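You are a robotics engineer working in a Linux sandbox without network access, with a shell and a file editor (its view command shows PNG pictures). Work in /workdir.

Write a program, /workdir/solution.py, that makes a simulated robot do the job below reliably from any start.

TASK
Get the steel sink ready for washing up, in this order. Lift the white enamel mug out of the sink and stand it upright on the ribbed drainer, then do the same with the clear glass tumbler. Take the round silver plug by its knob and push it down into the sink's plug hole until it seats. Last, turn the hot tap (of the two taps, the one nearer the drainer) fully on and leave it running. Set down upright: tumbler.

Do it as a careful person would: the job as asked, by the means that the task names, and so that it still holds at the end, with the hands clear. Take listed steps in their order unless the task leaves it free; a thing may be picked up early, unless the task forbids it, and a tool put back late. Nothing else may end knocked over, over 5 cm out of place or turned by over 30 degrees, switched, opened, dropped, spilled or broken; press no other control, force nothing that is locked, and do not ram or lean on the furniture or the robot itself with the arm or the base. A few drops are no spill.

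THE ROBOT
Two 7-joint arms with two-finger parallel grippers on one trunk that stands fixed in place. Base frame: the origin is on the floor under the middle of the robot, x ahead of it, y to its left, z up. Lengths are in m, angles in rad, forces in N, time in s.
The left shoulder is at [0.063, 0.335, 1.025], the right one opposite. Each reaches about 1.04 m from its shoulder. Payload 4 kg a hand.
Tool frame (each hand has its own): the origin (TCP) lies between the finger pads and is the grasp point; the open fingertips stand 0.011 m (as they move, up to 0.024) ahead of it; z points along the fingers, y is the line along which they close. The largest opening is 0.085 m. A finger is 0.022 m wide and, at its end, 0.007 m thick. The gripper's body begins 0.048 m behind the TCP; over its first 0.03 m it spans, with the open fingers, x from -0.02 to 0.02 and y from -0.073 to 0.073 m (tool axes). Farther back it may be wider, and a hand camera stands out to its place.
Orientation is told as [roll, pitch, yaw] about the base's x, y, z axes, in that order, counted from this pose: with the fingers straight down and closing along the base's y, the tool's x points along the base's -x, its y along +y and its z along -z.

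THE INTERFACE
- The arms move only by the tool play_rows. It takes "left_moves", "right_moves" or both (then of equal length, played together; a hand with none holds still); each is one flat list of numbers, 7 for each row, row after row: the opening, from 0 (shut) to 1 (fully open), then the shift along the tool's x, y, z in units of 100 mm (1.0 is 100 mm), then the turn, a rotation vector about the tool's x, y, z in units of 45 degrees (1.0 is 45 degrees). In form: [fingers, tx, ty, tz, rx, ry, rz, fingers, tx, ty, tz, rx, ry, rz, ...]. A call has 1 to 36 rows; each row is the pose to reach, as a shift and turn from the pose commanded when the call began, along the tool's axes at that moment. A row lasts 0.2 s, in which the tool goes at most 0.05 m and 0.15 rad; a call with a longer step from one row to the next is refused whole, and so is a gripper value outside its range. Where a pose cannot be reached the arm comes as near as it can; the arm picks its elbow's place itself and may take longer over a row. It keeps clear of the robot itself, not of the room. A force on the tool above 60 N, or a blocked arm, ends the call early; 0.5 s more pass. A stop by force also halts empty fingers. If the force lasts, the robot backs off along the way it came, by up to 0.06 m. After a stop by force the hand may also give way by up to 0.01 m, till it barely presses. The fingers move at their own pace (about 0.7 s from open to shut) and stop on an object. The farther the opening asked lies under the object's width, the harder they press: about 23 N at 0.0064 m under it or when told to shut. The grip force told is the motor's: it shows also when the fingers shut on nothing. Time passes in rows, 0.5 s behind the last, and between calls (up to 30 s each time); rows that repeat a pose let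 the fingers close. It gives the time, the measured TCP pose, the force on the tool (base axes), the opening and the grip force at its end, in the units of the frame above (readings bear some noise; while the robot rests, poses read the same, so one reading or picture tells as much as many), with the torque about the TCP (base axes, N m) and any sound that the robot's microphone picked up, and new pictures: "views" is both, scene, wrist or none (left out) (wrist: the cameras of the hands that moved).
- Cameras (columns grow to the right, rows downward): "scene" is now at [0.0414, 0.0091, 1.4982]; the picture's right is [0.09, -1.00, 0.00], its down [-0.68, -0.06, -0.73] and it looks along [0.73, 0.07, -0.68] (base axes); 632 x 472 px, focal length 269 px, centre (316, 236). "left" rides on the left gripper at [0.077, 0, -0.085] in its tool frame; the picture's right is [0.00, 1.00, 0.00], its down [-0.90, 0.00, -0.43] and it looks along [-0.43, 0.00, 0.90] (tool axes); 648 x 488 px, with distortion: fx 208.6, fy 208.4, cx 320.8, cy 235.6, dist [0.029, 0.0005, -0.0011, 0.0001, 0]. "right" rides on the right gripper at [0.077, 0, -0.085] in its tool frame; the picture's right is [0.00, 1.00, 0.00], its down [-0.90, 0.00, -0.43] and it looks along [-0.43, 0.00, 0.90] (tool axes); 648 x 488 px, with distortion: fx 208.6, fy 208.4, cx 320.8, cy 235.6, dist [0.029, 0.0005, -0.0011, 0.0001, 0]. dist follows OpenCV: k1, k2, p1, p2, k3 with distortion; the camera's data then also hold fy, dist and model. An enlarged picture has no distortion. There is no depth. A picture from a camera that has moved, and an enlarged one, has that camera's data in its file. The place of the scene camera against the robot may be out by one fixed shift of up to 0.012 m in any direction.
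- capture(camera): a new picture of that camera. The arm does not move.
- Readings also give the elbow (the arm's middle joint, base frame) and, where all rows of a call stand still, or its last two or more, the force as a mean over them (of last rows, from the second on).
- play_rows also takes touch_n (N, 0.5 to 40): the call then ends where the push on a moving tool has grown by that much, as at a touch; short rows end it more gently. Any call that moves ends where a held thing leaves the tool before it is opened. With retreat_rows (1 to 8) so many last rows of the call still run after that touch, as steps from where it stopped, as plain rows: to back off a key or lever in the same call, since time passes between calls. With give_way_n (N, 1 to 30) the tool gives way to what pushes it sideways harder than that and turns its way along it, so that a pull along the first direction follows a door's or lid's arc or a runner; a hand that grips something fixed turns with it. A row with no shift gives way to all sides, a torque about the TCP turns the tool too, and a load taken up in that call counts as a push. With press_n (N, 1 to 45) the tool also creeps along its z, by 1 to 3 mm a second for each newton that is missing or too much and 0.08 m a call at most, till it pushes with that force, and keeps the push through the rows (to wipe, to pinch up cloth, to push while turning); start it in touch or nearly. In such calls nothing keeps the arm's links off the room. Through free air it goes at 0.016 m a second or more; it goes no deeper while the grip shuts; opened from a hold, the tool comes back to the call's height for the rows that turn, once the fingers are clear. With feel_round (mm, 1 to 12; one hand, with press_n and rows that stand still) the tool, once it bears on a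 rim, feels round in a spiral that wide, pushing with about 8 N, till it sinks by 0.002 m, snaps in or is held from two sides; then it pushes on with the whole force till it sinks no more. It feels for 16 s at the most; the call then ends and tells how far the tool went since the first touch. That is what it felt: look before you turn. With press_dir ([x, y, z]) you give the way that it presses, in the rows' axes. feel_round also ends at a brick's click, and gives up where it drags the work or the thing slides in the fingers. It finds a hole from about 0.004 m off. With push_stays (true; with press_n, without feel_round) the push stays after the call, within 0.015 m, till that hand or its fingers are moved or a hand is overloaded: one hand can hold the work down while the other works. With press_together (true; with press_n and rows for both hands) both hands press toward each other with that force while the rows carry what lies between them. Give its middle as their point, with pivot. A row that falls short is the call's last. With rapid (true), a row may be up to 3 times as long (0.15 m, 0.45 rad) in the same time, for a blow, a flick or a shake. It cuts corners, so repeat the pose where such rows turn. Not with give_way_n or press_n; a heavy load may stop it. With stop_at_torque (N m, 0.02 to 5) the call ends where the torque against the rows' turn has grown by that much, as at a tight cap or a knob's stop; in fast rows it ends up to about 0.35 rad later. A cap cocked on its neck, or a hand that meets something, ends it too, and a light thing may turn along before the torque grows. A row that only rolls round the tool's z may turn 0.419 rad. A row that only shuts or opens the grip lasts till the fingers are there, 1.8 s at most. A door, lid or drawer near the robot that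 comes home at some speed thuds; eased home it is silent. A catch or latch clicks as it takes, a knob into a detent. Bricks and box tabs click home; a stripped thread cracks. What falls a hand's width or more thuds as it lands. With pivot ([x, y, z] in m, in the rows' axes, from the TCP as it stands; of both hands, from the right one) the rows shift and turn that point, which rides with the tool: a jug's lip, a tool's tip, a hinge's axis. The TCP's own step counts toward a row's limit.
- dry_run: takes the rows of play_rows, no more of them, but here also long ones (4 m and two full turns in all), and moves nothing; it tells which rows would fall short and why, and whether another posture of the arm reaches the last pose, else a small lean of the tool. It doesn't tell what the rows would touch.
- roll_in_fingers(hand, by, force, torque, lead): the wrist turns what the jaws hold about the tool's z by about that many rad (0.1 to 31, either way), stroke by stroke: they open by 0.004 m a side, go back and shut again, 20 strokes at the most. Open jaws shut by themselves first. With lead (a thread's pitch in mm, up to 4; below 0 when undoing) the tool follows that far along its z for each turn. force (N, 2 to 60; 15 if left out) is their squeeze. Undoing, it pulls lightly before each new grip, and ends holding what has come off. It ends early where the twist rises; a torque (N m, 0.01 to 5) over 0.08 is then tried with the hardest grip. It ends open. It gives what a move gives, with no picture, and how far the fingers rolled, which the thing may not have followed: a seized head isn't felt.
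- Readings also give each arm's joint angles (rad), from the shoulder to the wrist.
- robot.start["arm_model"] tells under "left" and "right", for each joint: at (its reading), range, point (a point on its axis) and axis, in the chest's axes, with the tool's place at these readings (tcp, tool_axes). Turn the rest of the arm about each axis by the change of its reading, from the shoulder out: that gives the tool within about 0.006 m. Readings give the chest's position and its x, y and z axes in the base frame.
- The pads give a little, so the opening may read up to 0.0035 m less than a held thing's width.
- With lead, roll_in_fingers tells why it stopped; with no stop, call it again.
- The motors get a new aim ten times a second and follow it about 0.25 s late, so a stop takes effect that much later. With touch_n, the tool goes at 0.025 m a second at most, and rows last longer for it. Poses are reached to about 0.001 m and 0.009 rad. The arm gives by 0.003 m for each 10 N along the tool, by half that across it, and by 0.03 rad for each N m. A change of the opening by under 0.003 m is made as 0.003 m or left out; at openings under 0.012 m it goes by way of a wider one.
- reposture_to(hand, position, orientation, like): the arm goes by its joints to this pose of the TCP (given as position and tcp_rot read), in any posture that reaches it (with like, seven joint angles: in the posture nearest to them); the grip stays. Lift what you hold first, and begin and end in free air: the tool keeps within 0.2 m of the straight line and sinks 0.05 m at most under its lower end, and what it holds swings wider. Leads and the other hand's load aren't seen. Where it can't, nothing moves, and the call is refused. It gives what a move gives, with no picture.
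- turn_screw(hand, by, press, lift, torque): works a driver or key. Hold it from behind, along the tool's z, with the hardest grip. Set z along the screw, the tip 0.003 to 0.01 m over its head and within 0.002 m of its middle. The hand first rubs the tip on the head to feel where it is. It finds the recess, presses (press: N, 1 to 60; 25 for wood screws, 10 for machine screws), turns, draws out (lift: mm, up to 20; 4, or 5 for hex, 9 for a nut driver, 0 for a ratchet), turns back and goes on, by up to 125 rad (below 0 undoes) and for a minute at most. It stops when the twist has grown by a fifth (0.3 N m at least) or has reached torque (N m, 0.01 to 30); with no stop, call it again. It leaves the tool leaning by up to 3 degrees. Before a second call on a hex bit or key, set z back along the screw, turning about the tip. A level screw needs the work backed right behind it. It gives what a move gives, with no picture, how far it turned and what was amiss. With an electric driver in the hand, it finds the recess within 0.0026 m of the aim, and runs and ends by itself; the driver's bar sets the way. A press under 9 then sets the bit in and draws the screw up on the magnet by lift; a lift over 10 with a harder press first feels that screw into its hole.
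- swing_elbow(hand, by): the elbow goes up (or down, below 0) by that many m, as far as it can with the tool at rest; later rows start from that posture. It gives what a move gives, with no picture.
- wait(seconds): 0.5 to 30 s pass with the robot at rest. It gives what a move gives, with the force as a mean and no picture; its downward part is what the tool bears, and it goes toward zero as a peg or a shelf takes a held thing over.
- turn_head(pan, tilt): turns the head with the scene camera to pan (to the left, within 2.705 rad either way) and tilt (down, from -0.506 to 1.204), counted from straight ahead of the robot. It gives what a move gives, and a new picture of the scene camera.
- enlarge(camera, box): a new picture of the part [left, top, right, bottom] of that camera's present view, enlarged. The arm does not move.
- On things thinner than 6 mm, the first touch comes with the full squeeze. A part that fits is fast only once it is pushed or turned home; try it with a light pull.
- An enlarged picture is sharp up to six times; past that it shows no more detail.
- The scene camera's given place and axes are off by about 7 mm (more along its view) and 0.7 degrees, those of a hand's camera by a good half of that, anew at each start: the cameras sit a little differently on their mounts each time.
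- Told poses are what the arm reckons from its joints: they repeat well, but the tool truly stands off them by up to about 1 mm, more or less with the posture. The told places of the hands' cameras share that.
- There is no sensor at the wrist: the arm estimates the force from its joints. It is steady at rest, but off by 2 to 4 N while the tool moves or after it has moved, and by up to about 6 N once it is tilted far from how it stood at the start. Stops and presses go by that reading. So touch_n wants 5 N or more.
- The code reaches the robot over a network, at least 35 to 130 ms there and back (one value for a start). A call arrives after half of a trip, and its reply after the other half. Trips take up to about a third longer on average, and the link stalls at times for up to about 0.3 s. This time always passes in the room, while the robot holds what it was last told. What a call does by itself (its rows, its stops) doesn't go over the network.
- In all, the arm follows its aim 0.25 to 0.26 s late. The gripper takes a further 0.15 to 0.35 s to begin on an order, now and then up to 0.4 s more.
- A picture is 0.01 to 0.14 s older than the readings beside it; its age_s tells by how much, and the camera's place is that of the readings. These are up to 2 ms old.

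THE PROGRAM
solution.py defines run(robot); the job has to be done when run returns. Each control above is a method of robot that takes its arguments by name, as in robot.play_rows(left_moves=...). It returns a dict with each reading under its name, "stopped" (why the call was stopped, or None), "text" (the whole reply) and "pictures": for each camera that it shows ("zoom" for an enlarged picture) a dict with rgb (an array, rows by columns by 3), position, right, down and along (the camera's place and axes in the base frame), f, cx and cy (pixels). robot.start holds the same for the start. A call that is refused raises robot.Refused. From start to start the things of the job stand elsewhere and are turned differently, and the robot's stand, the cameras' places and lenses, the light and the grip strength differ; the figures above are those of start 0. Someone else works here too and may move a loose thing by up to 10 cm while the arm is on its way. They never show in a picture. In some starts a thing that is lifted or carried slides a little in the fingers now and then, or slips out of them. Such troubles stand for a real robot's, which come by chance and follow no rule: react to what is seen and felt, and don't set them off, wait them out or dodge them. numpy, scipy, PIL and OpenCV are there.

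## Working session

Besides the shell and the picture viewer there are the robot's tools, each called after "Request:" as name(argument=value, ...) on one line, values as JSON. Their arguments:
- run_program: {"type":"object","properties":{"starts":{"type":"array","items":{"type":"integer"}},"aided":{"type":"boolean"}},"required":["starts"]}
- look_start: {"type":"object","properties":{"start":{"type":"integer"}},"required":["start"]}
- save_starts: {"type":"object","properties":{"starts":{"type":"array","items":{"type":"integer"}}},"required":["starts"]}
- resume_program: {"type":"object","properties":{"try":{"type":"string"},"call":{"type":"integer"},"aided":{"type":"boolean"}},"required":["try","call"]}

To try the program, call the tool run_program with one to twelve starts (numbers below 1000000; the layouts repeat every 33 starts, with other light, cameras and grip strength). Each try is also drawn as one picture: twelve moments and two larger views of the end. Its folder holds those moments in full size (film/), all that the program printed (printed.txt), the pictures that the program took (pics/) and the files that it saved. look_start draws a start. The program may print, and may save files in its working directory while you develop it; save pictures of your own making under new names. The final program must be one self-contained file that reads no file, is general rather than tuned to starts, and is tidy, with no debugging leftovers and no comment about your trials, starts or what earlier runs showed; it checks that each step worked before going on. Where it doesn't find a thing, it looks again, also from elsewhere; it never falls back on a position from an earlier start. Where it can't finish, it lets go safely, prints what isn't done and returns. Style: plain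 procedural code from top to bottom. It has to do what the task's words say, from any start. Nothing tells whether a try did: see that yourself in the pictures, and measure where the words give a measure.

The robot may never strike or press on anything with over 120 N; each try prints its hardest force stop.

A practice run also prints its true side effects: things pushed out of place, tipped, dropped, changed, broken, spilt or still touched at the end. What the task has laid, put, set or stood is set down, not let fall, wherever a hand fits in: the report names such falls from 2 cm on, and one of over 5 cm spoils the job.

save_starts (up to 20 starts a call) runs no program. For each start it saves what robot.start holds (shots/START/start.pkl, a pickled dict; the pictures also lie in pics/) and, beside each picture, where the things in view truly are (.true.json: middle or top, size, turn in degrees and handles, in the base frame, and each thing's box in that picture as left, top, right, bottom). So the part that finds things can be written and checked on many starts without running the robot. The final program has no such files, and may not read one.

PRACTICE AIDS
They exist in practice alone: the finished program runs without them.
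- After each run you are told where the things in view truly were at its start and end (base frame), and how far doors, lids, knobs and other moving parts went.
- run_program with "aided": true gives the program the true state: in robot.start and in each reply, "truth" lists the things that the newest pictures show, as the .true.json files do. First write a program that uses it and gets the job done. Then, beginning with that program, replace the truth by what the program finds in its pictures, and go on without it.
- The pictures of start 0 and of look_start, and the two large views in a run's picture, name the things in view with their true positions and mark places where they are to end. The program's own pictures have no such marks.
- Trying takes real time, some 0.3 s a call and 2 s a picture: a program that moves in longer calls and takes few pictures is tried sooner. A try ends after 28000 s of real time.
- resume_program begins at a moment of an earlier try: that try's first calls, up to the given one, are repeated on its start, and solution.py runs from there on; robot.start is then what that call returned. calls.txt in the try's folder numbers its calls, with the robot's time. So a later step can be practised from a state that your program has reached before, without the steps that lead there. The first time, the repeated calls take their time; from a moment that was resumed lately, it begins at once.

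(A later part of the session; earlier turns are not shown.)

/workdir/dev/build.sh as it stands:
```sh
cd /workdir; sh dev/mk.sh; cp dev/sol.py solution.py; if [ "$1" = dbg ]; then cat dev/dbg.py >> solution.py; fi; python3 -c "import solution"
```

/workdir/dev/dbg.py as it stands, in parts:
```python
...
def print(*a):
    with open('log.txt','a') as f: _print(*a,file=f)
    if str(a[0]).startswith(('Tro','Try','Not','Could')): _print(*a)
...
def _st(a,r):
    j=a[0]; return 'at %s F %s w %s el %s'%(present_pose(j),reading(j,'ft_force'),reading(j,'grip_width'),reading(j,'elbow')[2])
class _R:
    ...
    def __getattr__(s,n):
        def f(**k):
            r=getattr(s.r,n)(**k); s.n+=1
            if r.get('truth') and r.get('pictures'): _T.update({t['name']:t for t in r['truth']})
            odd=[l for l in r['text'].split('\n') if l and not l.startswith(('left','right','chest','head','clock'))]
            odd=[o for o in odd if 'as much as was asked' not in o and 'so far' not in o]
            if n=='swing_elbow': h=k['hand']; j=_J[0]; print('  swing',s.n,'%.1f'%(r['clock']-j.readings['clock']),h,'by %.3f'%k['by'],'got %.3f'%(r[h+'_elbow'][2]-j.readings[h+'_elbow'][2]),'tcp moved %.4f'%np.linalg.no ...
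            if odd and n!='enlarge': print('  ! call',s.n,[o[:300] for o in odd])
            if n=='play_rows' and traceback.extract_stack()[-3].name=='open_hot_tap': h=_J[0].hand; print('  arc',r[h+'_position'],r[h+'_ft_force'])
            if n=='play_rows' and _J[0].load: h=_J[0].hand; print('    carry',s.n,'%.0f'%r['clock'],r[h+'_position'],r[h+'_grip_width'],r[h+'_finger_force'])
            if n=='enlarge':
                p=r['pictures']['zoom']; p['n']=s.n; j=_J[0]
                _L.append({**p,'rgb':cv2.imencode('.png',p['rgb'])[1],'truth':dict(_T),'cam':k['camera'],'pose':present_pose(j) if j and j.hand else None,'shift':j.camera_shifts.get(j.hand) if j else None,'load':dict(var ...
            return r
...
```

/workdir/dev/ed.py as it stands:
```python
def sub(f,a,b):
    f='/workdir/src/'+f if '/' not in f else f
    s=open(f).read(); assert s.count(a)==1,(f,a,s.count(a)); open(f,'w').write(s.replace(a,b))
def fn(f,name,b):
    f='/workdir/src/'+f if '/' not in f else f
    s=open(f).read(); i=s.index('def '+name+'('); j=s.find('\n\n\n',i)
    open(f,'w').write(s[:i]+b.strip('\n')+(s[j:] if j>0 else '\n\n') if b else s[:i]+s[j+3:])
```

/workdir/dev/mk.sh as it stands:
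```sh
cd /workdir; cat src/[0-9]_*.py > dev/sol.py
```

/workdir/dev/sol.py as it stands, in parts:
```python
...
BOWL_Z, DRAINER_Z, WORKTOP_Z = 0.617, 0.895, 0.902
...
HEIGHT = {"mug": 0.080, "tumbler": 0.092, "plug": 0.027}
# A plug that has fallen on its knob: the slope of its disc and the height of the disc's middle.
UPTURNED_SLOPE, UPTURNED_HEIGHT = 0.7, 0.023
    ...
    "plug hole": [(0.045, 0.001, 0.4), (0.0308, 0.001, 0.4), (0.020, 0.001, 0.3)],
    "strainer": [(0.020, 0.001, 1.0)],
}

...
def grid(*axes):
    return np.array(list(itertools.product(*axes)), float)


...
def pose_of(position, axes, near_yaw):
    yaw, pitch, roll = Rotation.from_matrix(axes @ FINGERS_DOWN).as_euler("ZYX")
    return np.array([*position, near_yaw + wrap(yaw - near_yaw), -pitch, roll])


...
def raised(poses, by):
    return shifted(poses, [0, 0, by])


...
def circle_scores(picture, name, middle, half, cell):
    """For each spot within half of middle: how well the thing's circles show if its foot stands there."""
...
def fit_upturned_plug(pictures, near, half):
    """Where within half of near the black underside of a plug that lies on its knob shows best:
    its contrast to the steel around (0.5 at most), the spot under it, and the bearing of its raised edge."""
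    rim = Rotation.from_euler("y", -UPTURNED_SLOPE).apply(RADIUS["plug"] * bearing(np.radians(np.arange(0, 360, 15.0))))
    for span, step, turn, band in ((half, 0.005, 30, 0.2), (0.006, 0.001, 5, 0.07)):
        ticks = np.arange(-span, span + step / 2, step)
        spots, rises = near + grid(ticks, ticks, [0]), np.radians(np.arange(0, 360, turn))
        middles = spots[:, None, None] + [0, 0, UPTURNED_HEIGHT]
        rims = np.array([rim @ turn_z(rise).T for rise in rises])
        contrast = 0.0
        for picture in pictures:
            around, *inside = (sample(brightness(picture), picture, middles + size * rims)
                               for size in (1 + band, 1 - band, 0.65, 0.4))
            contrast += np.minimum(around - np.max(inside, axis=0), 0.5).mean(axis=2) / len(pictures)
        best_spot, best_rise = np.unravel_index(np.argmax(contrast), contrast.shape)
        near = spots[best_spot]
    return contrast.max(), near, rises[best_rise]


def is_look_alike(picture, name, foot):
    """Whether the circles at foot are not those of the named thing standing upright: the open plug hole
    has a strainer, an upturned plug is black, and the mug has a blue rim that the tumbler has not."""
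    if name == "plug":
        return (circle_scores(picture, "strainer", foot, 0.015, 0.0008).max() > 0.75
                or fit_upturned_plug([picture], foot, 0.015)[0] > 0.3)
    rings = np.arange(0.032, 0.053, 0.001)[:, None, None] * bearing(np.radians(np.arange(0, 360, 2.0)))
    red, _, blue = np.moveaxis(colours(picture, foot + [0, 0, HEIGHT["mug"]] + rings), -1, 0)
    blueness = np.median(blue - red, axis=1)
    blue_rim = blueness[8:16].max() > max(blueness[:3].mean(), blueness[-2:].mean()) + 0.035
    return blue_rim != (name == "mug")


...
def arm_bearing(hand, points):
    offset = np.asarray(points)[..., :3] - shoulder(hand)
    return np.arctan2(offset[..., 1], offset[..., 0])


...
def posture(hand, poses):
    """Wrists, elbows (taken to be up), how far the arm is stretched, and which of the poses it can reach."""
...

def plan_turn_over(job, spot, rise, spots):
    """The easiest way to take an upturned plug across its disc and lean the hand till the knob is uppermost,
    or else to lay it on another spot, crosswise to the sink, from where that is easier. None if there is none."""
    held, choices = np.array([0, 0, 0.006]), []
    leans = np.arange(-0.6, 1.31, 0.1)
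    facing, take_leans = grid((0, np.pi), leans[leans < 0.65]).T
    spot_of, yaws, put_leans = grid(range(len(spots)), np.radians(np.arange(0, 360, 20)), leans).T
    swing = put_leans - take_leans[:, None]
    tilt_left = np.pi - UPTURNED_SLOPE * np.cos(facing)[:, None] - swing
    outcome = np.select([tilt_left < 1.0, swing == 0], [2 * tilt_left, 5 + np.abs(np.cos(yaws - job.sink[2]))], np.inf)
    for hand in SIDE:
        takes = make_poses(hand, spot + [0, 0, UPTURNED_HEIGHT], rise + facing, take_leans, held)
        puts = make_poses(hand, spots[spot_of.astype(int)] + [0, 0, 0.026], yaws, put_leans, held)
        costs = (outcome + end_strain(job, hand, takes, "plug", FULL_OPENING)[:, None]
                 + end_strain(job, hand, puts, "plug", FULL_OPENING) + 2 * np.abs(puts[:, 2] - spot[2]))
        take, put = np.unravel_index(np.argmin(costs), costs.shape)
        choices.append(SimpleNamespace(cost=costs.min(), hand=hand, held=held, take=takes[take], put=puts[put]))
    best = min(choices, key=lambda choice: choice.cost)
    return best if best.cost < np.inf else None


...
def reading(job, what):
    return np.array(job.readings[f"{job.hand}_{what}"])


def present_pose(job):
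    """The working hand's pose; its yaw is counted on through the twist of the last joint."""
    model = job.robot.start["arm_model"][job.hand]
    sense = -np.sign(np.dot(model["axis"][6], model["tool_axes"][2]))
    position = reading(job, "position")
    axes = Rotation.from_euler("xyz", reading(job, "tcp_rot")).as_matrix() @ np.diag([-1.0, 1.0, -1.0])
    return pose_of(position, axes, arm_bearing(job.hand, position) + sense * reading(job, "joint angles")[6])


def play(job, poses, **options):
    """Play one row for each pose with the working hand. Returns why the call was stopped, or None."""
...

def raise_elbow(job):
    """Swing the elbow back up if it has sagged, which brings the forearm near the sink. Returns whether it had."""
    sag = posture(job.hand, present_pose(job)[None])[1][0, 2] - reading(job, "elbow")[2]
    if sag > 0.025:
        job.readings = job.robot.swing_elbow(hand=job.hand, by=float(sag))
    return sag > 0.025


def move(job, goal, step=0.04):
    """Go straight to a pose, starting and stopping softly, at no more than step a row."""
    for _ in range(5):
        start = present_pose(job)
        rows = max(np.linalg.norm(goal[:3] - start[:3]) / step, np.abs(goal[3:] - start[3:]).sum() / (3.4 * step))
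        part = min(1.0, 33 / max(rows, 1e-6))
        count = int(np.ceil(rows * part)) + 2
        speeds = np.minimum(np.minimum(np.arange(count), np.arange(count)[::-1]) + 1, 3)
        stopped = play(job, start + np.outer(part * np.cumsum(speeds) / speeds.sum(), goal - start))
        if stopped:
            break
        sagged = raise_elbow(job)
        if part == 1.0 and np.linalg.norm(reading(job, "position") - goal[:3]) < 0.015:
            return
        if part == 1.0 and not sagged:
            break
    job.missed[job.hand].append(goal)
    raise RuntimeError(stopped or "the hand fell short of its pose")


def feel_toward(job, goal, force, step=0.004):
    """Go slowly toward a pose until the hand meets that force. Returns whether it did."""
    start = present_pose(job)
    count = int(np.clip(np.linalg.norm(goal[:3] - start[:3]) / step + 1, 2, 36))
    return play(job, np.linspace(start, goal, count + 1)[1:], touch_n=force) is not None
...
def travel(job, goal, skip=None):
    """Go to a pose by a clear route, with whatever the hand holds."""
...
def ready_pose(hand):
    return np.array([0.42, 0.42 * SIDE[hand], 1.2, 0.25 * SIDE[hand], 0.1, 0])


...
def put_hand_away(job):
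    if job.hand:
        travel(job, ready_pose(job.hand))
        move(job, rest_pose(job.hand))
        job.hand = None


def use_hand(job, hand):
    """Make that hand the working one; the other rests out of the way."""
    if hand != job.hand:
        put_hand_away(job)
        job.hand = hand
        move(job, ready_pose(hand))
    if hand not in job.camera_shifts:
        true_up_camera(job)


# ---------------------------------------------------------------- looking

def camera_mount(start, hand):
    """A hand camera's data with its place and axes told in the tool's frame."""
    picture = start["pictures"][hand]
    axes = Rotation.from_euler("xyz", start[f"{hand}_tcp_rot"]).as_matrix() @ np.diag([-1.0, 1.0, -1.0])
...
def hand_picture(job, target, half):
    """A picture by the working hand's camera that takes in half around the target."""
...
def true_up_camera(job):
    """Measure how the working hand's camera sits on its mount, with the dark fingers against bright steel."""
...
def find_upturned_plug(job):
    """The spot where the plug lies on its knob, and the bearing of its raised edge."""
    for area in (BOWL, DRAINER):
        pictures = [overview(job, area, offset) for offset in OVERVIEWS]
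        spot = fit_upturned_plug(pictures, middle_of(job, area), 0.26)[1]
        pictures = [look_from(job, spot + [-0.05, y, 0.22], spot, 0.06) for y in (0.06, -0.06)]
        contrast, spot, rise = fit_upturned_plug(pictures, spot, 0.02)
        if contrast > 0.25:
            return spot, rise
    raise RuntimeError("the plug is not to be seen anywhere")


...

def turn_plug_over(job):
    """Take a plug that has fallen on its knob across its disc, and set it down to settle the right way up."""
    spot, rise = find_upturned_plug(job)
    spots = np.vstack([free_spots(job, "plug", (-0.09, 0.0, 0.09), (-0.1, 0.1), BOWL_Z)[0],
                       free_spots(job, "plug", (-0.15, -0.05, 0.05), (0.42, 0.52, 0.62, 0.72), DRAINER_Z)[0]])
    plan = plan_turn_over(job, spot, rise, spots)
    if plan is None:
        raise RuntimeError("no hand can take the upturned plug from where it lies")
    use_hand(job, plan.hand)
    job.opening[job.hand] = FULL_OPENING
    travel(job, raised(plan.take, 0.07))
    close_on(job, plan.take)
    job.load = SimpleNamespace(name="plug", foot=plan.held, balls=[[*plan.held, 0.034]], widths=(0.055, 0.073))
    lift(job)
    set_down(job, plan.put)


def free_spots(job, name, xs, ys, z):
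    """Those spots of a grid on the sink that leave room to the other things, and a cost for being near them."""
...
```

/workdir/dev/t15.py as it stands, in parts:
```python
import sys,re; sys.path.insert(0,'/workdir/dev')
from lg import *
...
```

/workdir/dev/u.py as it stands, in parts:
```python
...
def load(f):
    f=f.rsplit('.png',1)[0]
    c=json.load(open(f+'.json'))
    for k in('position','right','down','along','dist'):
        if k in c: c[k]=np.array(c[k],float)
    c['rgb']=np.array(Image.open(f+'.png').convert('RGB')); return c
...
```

```bash
cd /workdir && python3 - <<'E'
import sys; sys.path.insert(0,'/workdir/dev')
from ed import *
fn('4_move.py','present_pose','''
def present_pose(job):
    """The working hand's pose; its yaw is counted on through the twist of forearm and wrist."""
    model = job.robot.start["arm_model"][job.hand]
    twist = -np.sign(np.dot(model["axis"][6], model["tool_axes"][2])) * reading(job, "joint angles")[[4, 6]].sum()
    position = reading(job, "position")
    axes = Rotation.from_euler("xyz", reading(job, "tcp_rot")).as_matrix() @ np.diag([-1.0, 1.0, -1.0])
    return pose_of(position, axes, arm_bearing(job.hand, position) + twist)
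''')
fn('4_move.py','raise_elbow','''
def raise_elbow(job):
    """Swing the elbow back up if it has sagged. Returns how far it rose, and whether it is now clear of the sink."""
    top, before = posture(job.hand, present_pose(job)[None])[1][0, 2], reading(job, "elbow")[2]
    if before < top - 0.025:
        job.readings = job.robot.swing_elbow(hand=job.hand, by=float(top - before))
    after = reading(job, "elbow")[2]
    return after - before, after > min(top - 0.07, WORKTOP_Z + 0.22)
''')
fn('4_move.py','move','''
def move(job, goal, step=0.04):
    """Go straight to a pose at no more than step a row, in parts that start and stop softly.
    The elbow sags as the hand leans, so each part leans it only a little."""
    for _ in range(20):
        start = present_pose(job)
        change = np.abs(goal - start)
        rows = max(np.linalg.norm(change[:3]) / step, change[3:].sum() / (3.4 * step))
        leaning = change[4] + change[3] * max(abs(start[4]), abs(goal[4]))
        parts = int(max(rows / 33, leaning / 0.45)) + 1
        end, count = start + (goal - start) / parts, int(rows / parts) + 3
        speeds = np.minimum(np.minimum(np.arange(count), np.arange(count)[::-1]) + 1, 3)
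        stopped = play(job, start + np.outer(np.cumsum(speeds) / speeds.sum(), end - start))
        if stopped:
            break
        risen, clear = raise_elbow(job)
        arrived = np.linalg.norm(reading(job, "position") - end[:3]) < 0.015
        if not clear or not (arrived or risen > 0.02):
            break
        if arrived and parts == 1:
            return
    job.missed[job.hand].append(goal)
    raise RuntimeError(stopped or "the arm cannot follow the way to its pose")
''')
fn('4_move.py','use_hand','''
def use_hand(job, hand):
    """Make that hand the working one, with its wrist not turned over; the other rests out of the way."""
    if hand != job.hand:
        put_hand_away(job)
        job.hand = hand
        move(job, ready_pose(hand))
    if abs(reading(job, "joint angles")[4]) > 2:
        travel(job, ready_pose(hand))
        job.readings = job.robot.reposture_to(hand=hand, position=job.readings[f"{hand}_position"],
                                              orientation=job.readings[f"{hand}_tcp_rot"],
                                              like=[*job.robot.start[f"{hand}_joint angles"][:6], 0.0])
    if hand not in job.camera_shifts:
        true_up_camera(job)
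''')
# flat on its knob
sub('0_head.py','''    "strainer": [(0.020, 0.001, 1.0)],
''','''    "knob": [(0.009, 0.026, 1.0)],
    "strainer": [(0.020, 0.001, 1.0)],
''')
sub('0_head.py',"# A plug that has fallen on its knob: the slope","# A plug that has fallen on its knob and tipped: the slope")
sub('2_vis.py','the black underside of a plug that lies on its knob shows best','the dark underside of a plug that lies tipped on its knob shows best')
sub('2_vis.py','an upturned plug is black','a tipped plug shows dark')
sub('3_plan.py','def plan_turn_over(job, spot, rise, spots):','def plan_turn_over(job, spot, rises, spots):')
sub('3_plan.py','facing, take_leans = grid((0, np.pi), leans[leans < 0.65]).T','rise, facing, take_leans = grid(rises, (0, np.pi), leans[leans < 0.65]).T')
sub('5_look.py','''        if contrast > 0.25:
            return spot, rise''','''        if contrast > 0.18:
            return spot, [rise]''')
sub('5_look.py','''"""The spot where the plug lies on its knob, and the bearing of its raised edge."""''','''"""The spot where the plug lies tipped on its knob, and (in a list) the bearing of its raised edge."""''')
sub('6_task.py','''def turn_plug_over(job):
    """Take a plug that has fallen on its knob across its disc, and set it down to settle the right way up."""
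    spot, rise = find_upturned_plug(job)
''','''def turn_plug_over(job, spot, rises):
    """Take a plug that has fallen on its knob across its disc, and set it down to settle the right way up.
    The rises are the bearings on which its edge may be taken as raised."""
    job.things.pop("plug", None)
''')
sub('6_task.py','plan_turn_over(job, spot, rise, spots)','plan_turn_over(job, spot, rises, spots)')
sub('6_task.py','''        turn_plug_over(job)
        return False
''','''        turn_plug_over(job, *find_upturned_plug(job))
        return False
    foot = job.things["plug"].foot
    if circle_scores(hand_picture(job, foot + [0, 0, HEIGHT["plug"]], 0.09), "knob", foot, 0.006, 0.0004).max() < 0.4:
        turn_plug_over(job, foot, np.radians(np.arange(0, 180, 30)))
        return False
''')
sub('/workdir/dev/dbg.py',"reading(j,'elbow')[2])","str(reading(j,'elbow')[2])+' q '+str(reading(j,'joint angles')[4:].round(1)))")
sub('/workdir/dev/dbg.py',"present_pose(j),'load' if j.load else '')","present_pose(j),'el %.2f'%r[h+'_elbow'][2],np.round(r[h+'_joint angles'][4:],1),'load' if j.load else '')\n            if n=='reposture_to': print('  reposture',s.n,r[k['hand']+'_joint angles'])")
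E
sh dev/mk.sh; cat dev/sol.py dev/exp4.py dev/dbg.py > solution.py; python3 - <<'E'
import solution as s, numpy as np, time
from types import SimpleNamespace
job=SimpleNamespace(sink=np.array([.73,-.178,0]),things={},missed={'left':[],'right':[]},hand='right')
spots = np.vstack([s.free_spots(job, "plug", (-0.09, 0.0, 0.09), (-0.1, 0.1), s.BOWL_Z)[0],s.free_spots(job, "plug", (-0.15, -0.05, 0.05), (0.42, 0.52, 0.62, 0.72), s.DRAINER_Z)[0]])
import sys; sys.path.insert(0,'dev'); import sol
t=time.time(); print(sol.plan_turn_over(job,np.array([.641,.047,.617]),np.radians(np.arange(0,180,30)),spots),time.time()-t)
E
rm -f log.txt; python3 -c "
import pickle,glob
s=pickle.load(open(sorted(glob.glob('shots/*/start.pkl'))[0],'rb')); print(type(s['left_position']),type(s['left_joint angles']),type(s['left_joint angles'][0]))"
```

```text
namespace(cost=np.float64(5.424766394080991), hand='right', held=array([0.   , 0.   , 0.006]), take=array([ 0.641 ,  0.0452,  0.6457, -1.5708, -0.3   ,  0.    ]), put=array([ 0.6403, -0.0763,  0.6487,  1.3963, -0.3   ,  0.    ])) 0.16755318641662598
<class 'list'> <class 'list'> <class 'float'>
```

Request:
run_program(starts=[1,6,11,12,19,31], aided=true)

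```text
start 1: the program ran to its end; ended at 589 s after 328 calls; force stops 0; side effects: none; picture: runs/029_start1/film.png
truly, at the start (base frame, m): enamel mug middle [0.843, -0.109, 0.657], turned -120.0 degrees; catering sink drainer top [0.725, 0.345, 0.895], turned -90.0 degrees; tumbler middle [0.671, -0.107, 0.663], turned 177.0 degrees; plug middle [0.536, 0.131, 0.908], turned 58.0 degrees; catering sink plug hole top [0.73, -0.228, 0.617], turned -90.0 degrees; hot tap head middle [0.99, -0.138, 1.073], turned to 0.0 degrees (shut 0.0, open 85.0)
truly, at the end (base frame, m): enamel mug middle [0.718, 0.176, 0.935], turned -100.0 degrees; catering sink drainer top [0.725, 0.345, 0.895], turned -90.0 degrees; tumbler middle [0.605, 0.347, 0.941], turned 180.0 degrees; plug middle [0.729, -0.227, 0.63], turned 13.0 degrees; catering sink plug hole top [0.73, -0.228, 0.617], turned -90.0 degrees; hot tap head middle [0.99, -0.138, 1.073], turned to 0.0 degrees (shut 0.0, open 85.0)
truly, parts that move: hot tap head turns from 0 (shut) to 85 (open) degrees: 0 at the start, 0 to 0 on the way, 0 at the end; cold tap head turns from 0 (shut) to 85 (open) degrees: 0 at the start, 0 to 0 on the way, 0 at the end
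Try: drop 0 [0.04 0.04 0.95] True 56
Trouble: the hand met something on its way down.
Try: drop 1 [-0.09 -0.02  0.75] True 71
Try: drop 2 [-0.15  0.42  0.98] True 103

start 6: the program ran to its end; ended at 788 s after 451 calls; force stops 0; side effects: sink drain1 plug was dropped, not set down; picture: runs/029_start6/film.png
truly, at the start (base frame, m): enamel mug middle [0.872, -0.146, 0.657], turned 146.0 degrees; catering sink drainer top [0.725, 0.295, 0.895], turned -90.0 degrees; tumbler middle [0.801, -0.438, 0.663], turned 89.0 degrees; plug middle [0.58, 0.327, 0.908], turned 57.0 degrees; catering sink plug hole top [0.73, -0.278, 0.617], turned -90.0 degrees; hot tap head middle [0.99, -0.188, 1.073], turned to 0.0 degrees (shut 0.0, open 85.0)
truly, at the end (base frame, m): enamel mug middle [0.72, 0.122, 0.935], turned 174.0 degrees; catering sink drainer top [0.725, 0.295, 0.895], turned -90.0 degrees; tumbler middle [0.566, 0.141, 0.941], turned 136.0 degrees; plug middle [0.729, -0.278, 0.63], turned -99.0 degrees; catering sink plug hole top [0.73, -0.278, 0.617], turned -90.0 degrees; hot tap head middle [0.99, -0.188, 1.073], turned to 0.0 degrees (shut 0.0, open 85.0); glasswasher start button middle [0.482, 0.83, 1.061], slid to -0.0 (shut 0.0, open 0.002)
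truly, parts that move: hot tap head turns from 0 (shut) to 85 (open) degrees: 0 at the start, 0 to 0 on the way, 0 at the end; glasswasher start button slides from 0 (shut) to 2 (open) mm: -0 at the start, -0 to -0 on the way, -0 at the end; cold tap head turns from 0 (shut) to 85 (open) degrees: 0 at the start, 0 to 0 on the way, 0 at the end
Try: drop 0 [0.03 0.08 0.95] True 55
Try: setup stopped in row 8 (right hand): the held thing left the tool; the commanded pose is now the measured one
Trouble: it found no way there; nothing moved.
Trouble: it found no way there; nothing moved.
Trouble: it found no way there; nothing moved.
Try: drop 1 [ 0.03 -0.02  0.85] True 296
Try: setup there is no clear way for the hand
Try: drop 2 [-0.08  0.58  0.98] True 42

start 11: the program ran to its end; ended at 785 s after 416 calls; force stops 0; side effects: sink drain1 plug was dropped, not set down; picture: runs/029_start11/film.png
truly, at the start (base frame, m): enamel mug middle [0.839, -0.216, 0.657], turned -5.0 degrees; catering sink drainer top [0.725, 0.445, 0.895], turned -90.0 degrees; tumbler middle [0.523, -0.134, 0.663], turned 78.0 degrees; plug middle [0.705, 0.39, 0.908], turned -170.0 degrees; catering sink plug hole top [0.73, -0.128, 0.617], turned -90.0 degrees; hot tap head middle [0.99, -0.038, 1.073], turned to 0.0 degrees (shut 0.0, open 85.0)
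truly, at the end (base frame, m): enamel mug middle [0.611, 0.571, 0.935], turned 48.0 degrees; catering sink drainer top [0.725, 0.445, 0.895], turned -90.0 degrees; tumbler middle [0.545, 0.288, 0.941], turned 131.0 degrees; plug middle [0.729, -0.127, 0.63], turned 23.0 degrees; catering sink plug hole top [0.73, -0.128, 0.617], turned -90.0 degrees; hot tap head middle [0.99, -0.038, 1.073], turned to 0.0 degrees (shut 0.0, open 85.0)
truly, parts that move: hot tap head turns from 0 (shut) to 85 (open) degrees: 0 at the start, 0 to 0 on the way, 0 at the end; cold tap head turns from 0 (shut) to 85 (open) degrees: 0 at the start, 0 to 0 on the way, 0 at the end
Try: drop 0 [-0.15  0.    0.81] True 201
Try: drop 1 [-0.16  0.06  0.93] True 104
Try: drop 2 [-0.13  0.45  0.98] True 63

start 12: the program ran to its end; ended at 974 s after 586 calls; force stops 0; side effects: sink drain1 plug was dropped, not set down; picture: runs/029_start12/film.png
truly, at the start (base frame, m): enamel mug middle [0.686, 0.534, 0.657], turned -42.0 degrees; catering sink drainer top [0.339, 0.757, 0.895], turned -45.0 degrees; tumbler middle [0.595, 0.382, 0.663], turned -94.0 degrees; plug middle [0.267, 0.542, 0.908], turned -98.0 degrees; catering sink plug hole top [0.748, 0.355, 0.617], turned -45.0 degrees; hot tap head middle [0.868, 0.603, 1.073], turned to 0.0 degrees (shut 0.0, open 85.0)
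truly, at the end (base frame, m): enamel mug middle [0.524, 0.756, 0.935], turned 26.0 degrees; catering sink drainer top [0.339, 0.757, 0.895], turned -45.0 degrees; tumbler middle [0.309, 0.783, 0.941], turned -43.0 degrees; plug middle [0.898, 0.356, 0.634], turned 60.0 degrees; catering sink plug hole top [0.748, 0.355, 0.617], turned -45.0 degrees; hot tap head middle [0.868, 0.603, 1.073], turned to 0.0 degrees (shut 0.0, open 85.0)
truly, parts that move: hot tap head turns from 0 (shut) to 85 (open) degrees: 0 at the start, 0 to 0 on the way, 0 at the end; cold tap head turns from 0 (shut) to 85 (open) degrees: 0 at the start, 0 to 0 on the way, 0 at the end
Trouble: stopped in row 14 (left hand): the held thing left the tool; the commanded pose is now the measured one.
Try: drop 0 [-0.04  0.09  0.78] True 177
Trouble: the hand met something on its way down.
Trouble: the plug slipped out of the fingers.
Trouble: no hand can take the upturned plug from where it lies.
Trouble: no hand can take the upturned plug from where it lies.
Trouble: no hand can take the upturned plug from where it lies.
Trouble: no hand can take the upturned plug from where it lies.
Trouble: no hand can take the upturned plug from where it lies.
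Trouble: no hand can take the upturned plug from where it lies.
Trouble: no hand can take the upturned plug from where it lies.
Try: drop 1 [-0.16  0.19  0.94] False 529

start 19: the program ran to its end; ended at 666 s after 365 calls; force stops 0; side effects: none; picture: runs/029_start19/film.png
truly, at the start (base frame, m): enamel mug middle [0.783, -0.253, 0.657], turned 158.0 degrees; catering sink drainer top [0.725, 0.395, 0.895], turned -90.0 degrees; tumbler middle [0.556, -0.061, 0.663], turned -76.0 degrees; plug middle [0.643, 0.263, 0.908], turned 170.0 degrees; catering sink plug hole top [0.73, -0.178, 0.617], turned -90.0 degrees; hot tap head middle [0.99, -0.088, 1.073], turned to 0.0 degrees (shut 0.0, open 85.0)
truly, at the end (base frame, m): enamel mug middle [0.679, 0.501, 0.935], turned -105.0 degrees; catering sink drainer top [0.725, 0.395, 0.895], turned -90.0 degrees; tumbler middle [0.565, 0.396, 0.941], turned -37.0 degrees; plug middle [0.731, -0.177, 0.63], turned 78.0 degrees; catering sink plug hole top [0.73, -0.178, 0.617], turned -90.0 degrees; hot tap head middle [0.99, -0.088, 1.073], turned to 0.0 degrees (shut 0.0, open 85.0)
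truly, parts that move: hot tap head turns from 0 (shut) to 85 (open) degrees: 0 at the start, 0 to 0 on the way, 0 at the end; cold tap head turns from 0 (shut) to 85 (open) degrees: 0 at the start, 0 to 0 on the way, 0 at the end
Trouble: the mug is no longer where it was.
Try: setup the arm cannot follow the way to its pose
Try: drop 0 0 True 60
Try: setup stopped in row 1 (left hand): the held thing left the tool; the commanded pose is now the measured one
Try: drop 1 [-0.07  0.1   0.91] True 50
Trouble: stopped in row 7 (left hand): the held thing left the tool; the commanded pose is now the measured one.
Try: drop 2 [-0.1   0.45  0.98] True 116

start 31: the program ran to its end; ended at 907 s after 601 calls; force stops 0; side effects: none; picture: runs/029_start31/film.png
truly, at the start (base frame, m): enamel mug middle [0.611, -0.462, 0.657], turned 42.0 degrees; tumbler middle [0.298, -0.555, 0.663], turned 96.0 degrees; plug middle [0.875, -0.054, 0.908], turned -80.0 degrees; catering sink plug hole top [0.568, -0.535, 0.617], turned -135.0 degrees; hot tap head middle [0.815, -0.656, 1.073], turned to 0.0 degrees (shut 0.0, open 85.0)
truly, at the end (base frame, m): enamel mug middle [0.848, -0.237, 0.935], turned 66.0 degrees; catering sink drainer top [0.969, -0.127, 0.895], turned -135.0 degrees; tumbler middle [0.735, -0.124, 0.941], turned -119.0 degrees; plug middle [0.723, -0.548, 0.634], turned 62.0 degrees; catering sink plug hole top [0.568, -0.535, 0.617], turned -135.0 degrees; hot tap head middle [0.815, -0.656, 1.073], turned to 0.0 degrees (shut 0.0, open 85.0)
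truly, parts that move: hot tap head turns from 0 (shut) to 85 (open) degrees: 0 at the start, 0 to 0 on the way, 0 at the end; cold tap head turns from 0 (shut) to 85 (open) degrees: 0 at the start, 0 to 0 on the way, 0 at the end
Trouble: the plug is no longer where it was.
Trouble: no hand can take the upturned plug from where it lies.
Trouble: no hand can take the upturned plug from where it lies.
Trouble: no hand can take the upturned plug from where it lies.
Trouble: no hand can take the upturned plug from where it lies.
Trouble: no hand can take the upturned plug from where it lies.
Trouble: no hand can take the upturned plug from where it lies.
Trouble: no hand can take the upturned plug from where it lies.
Trouble: no hand can take the upturned plug from where it lies.
Try: drop 0 [-0.15  0.05  0.85] False 619
```

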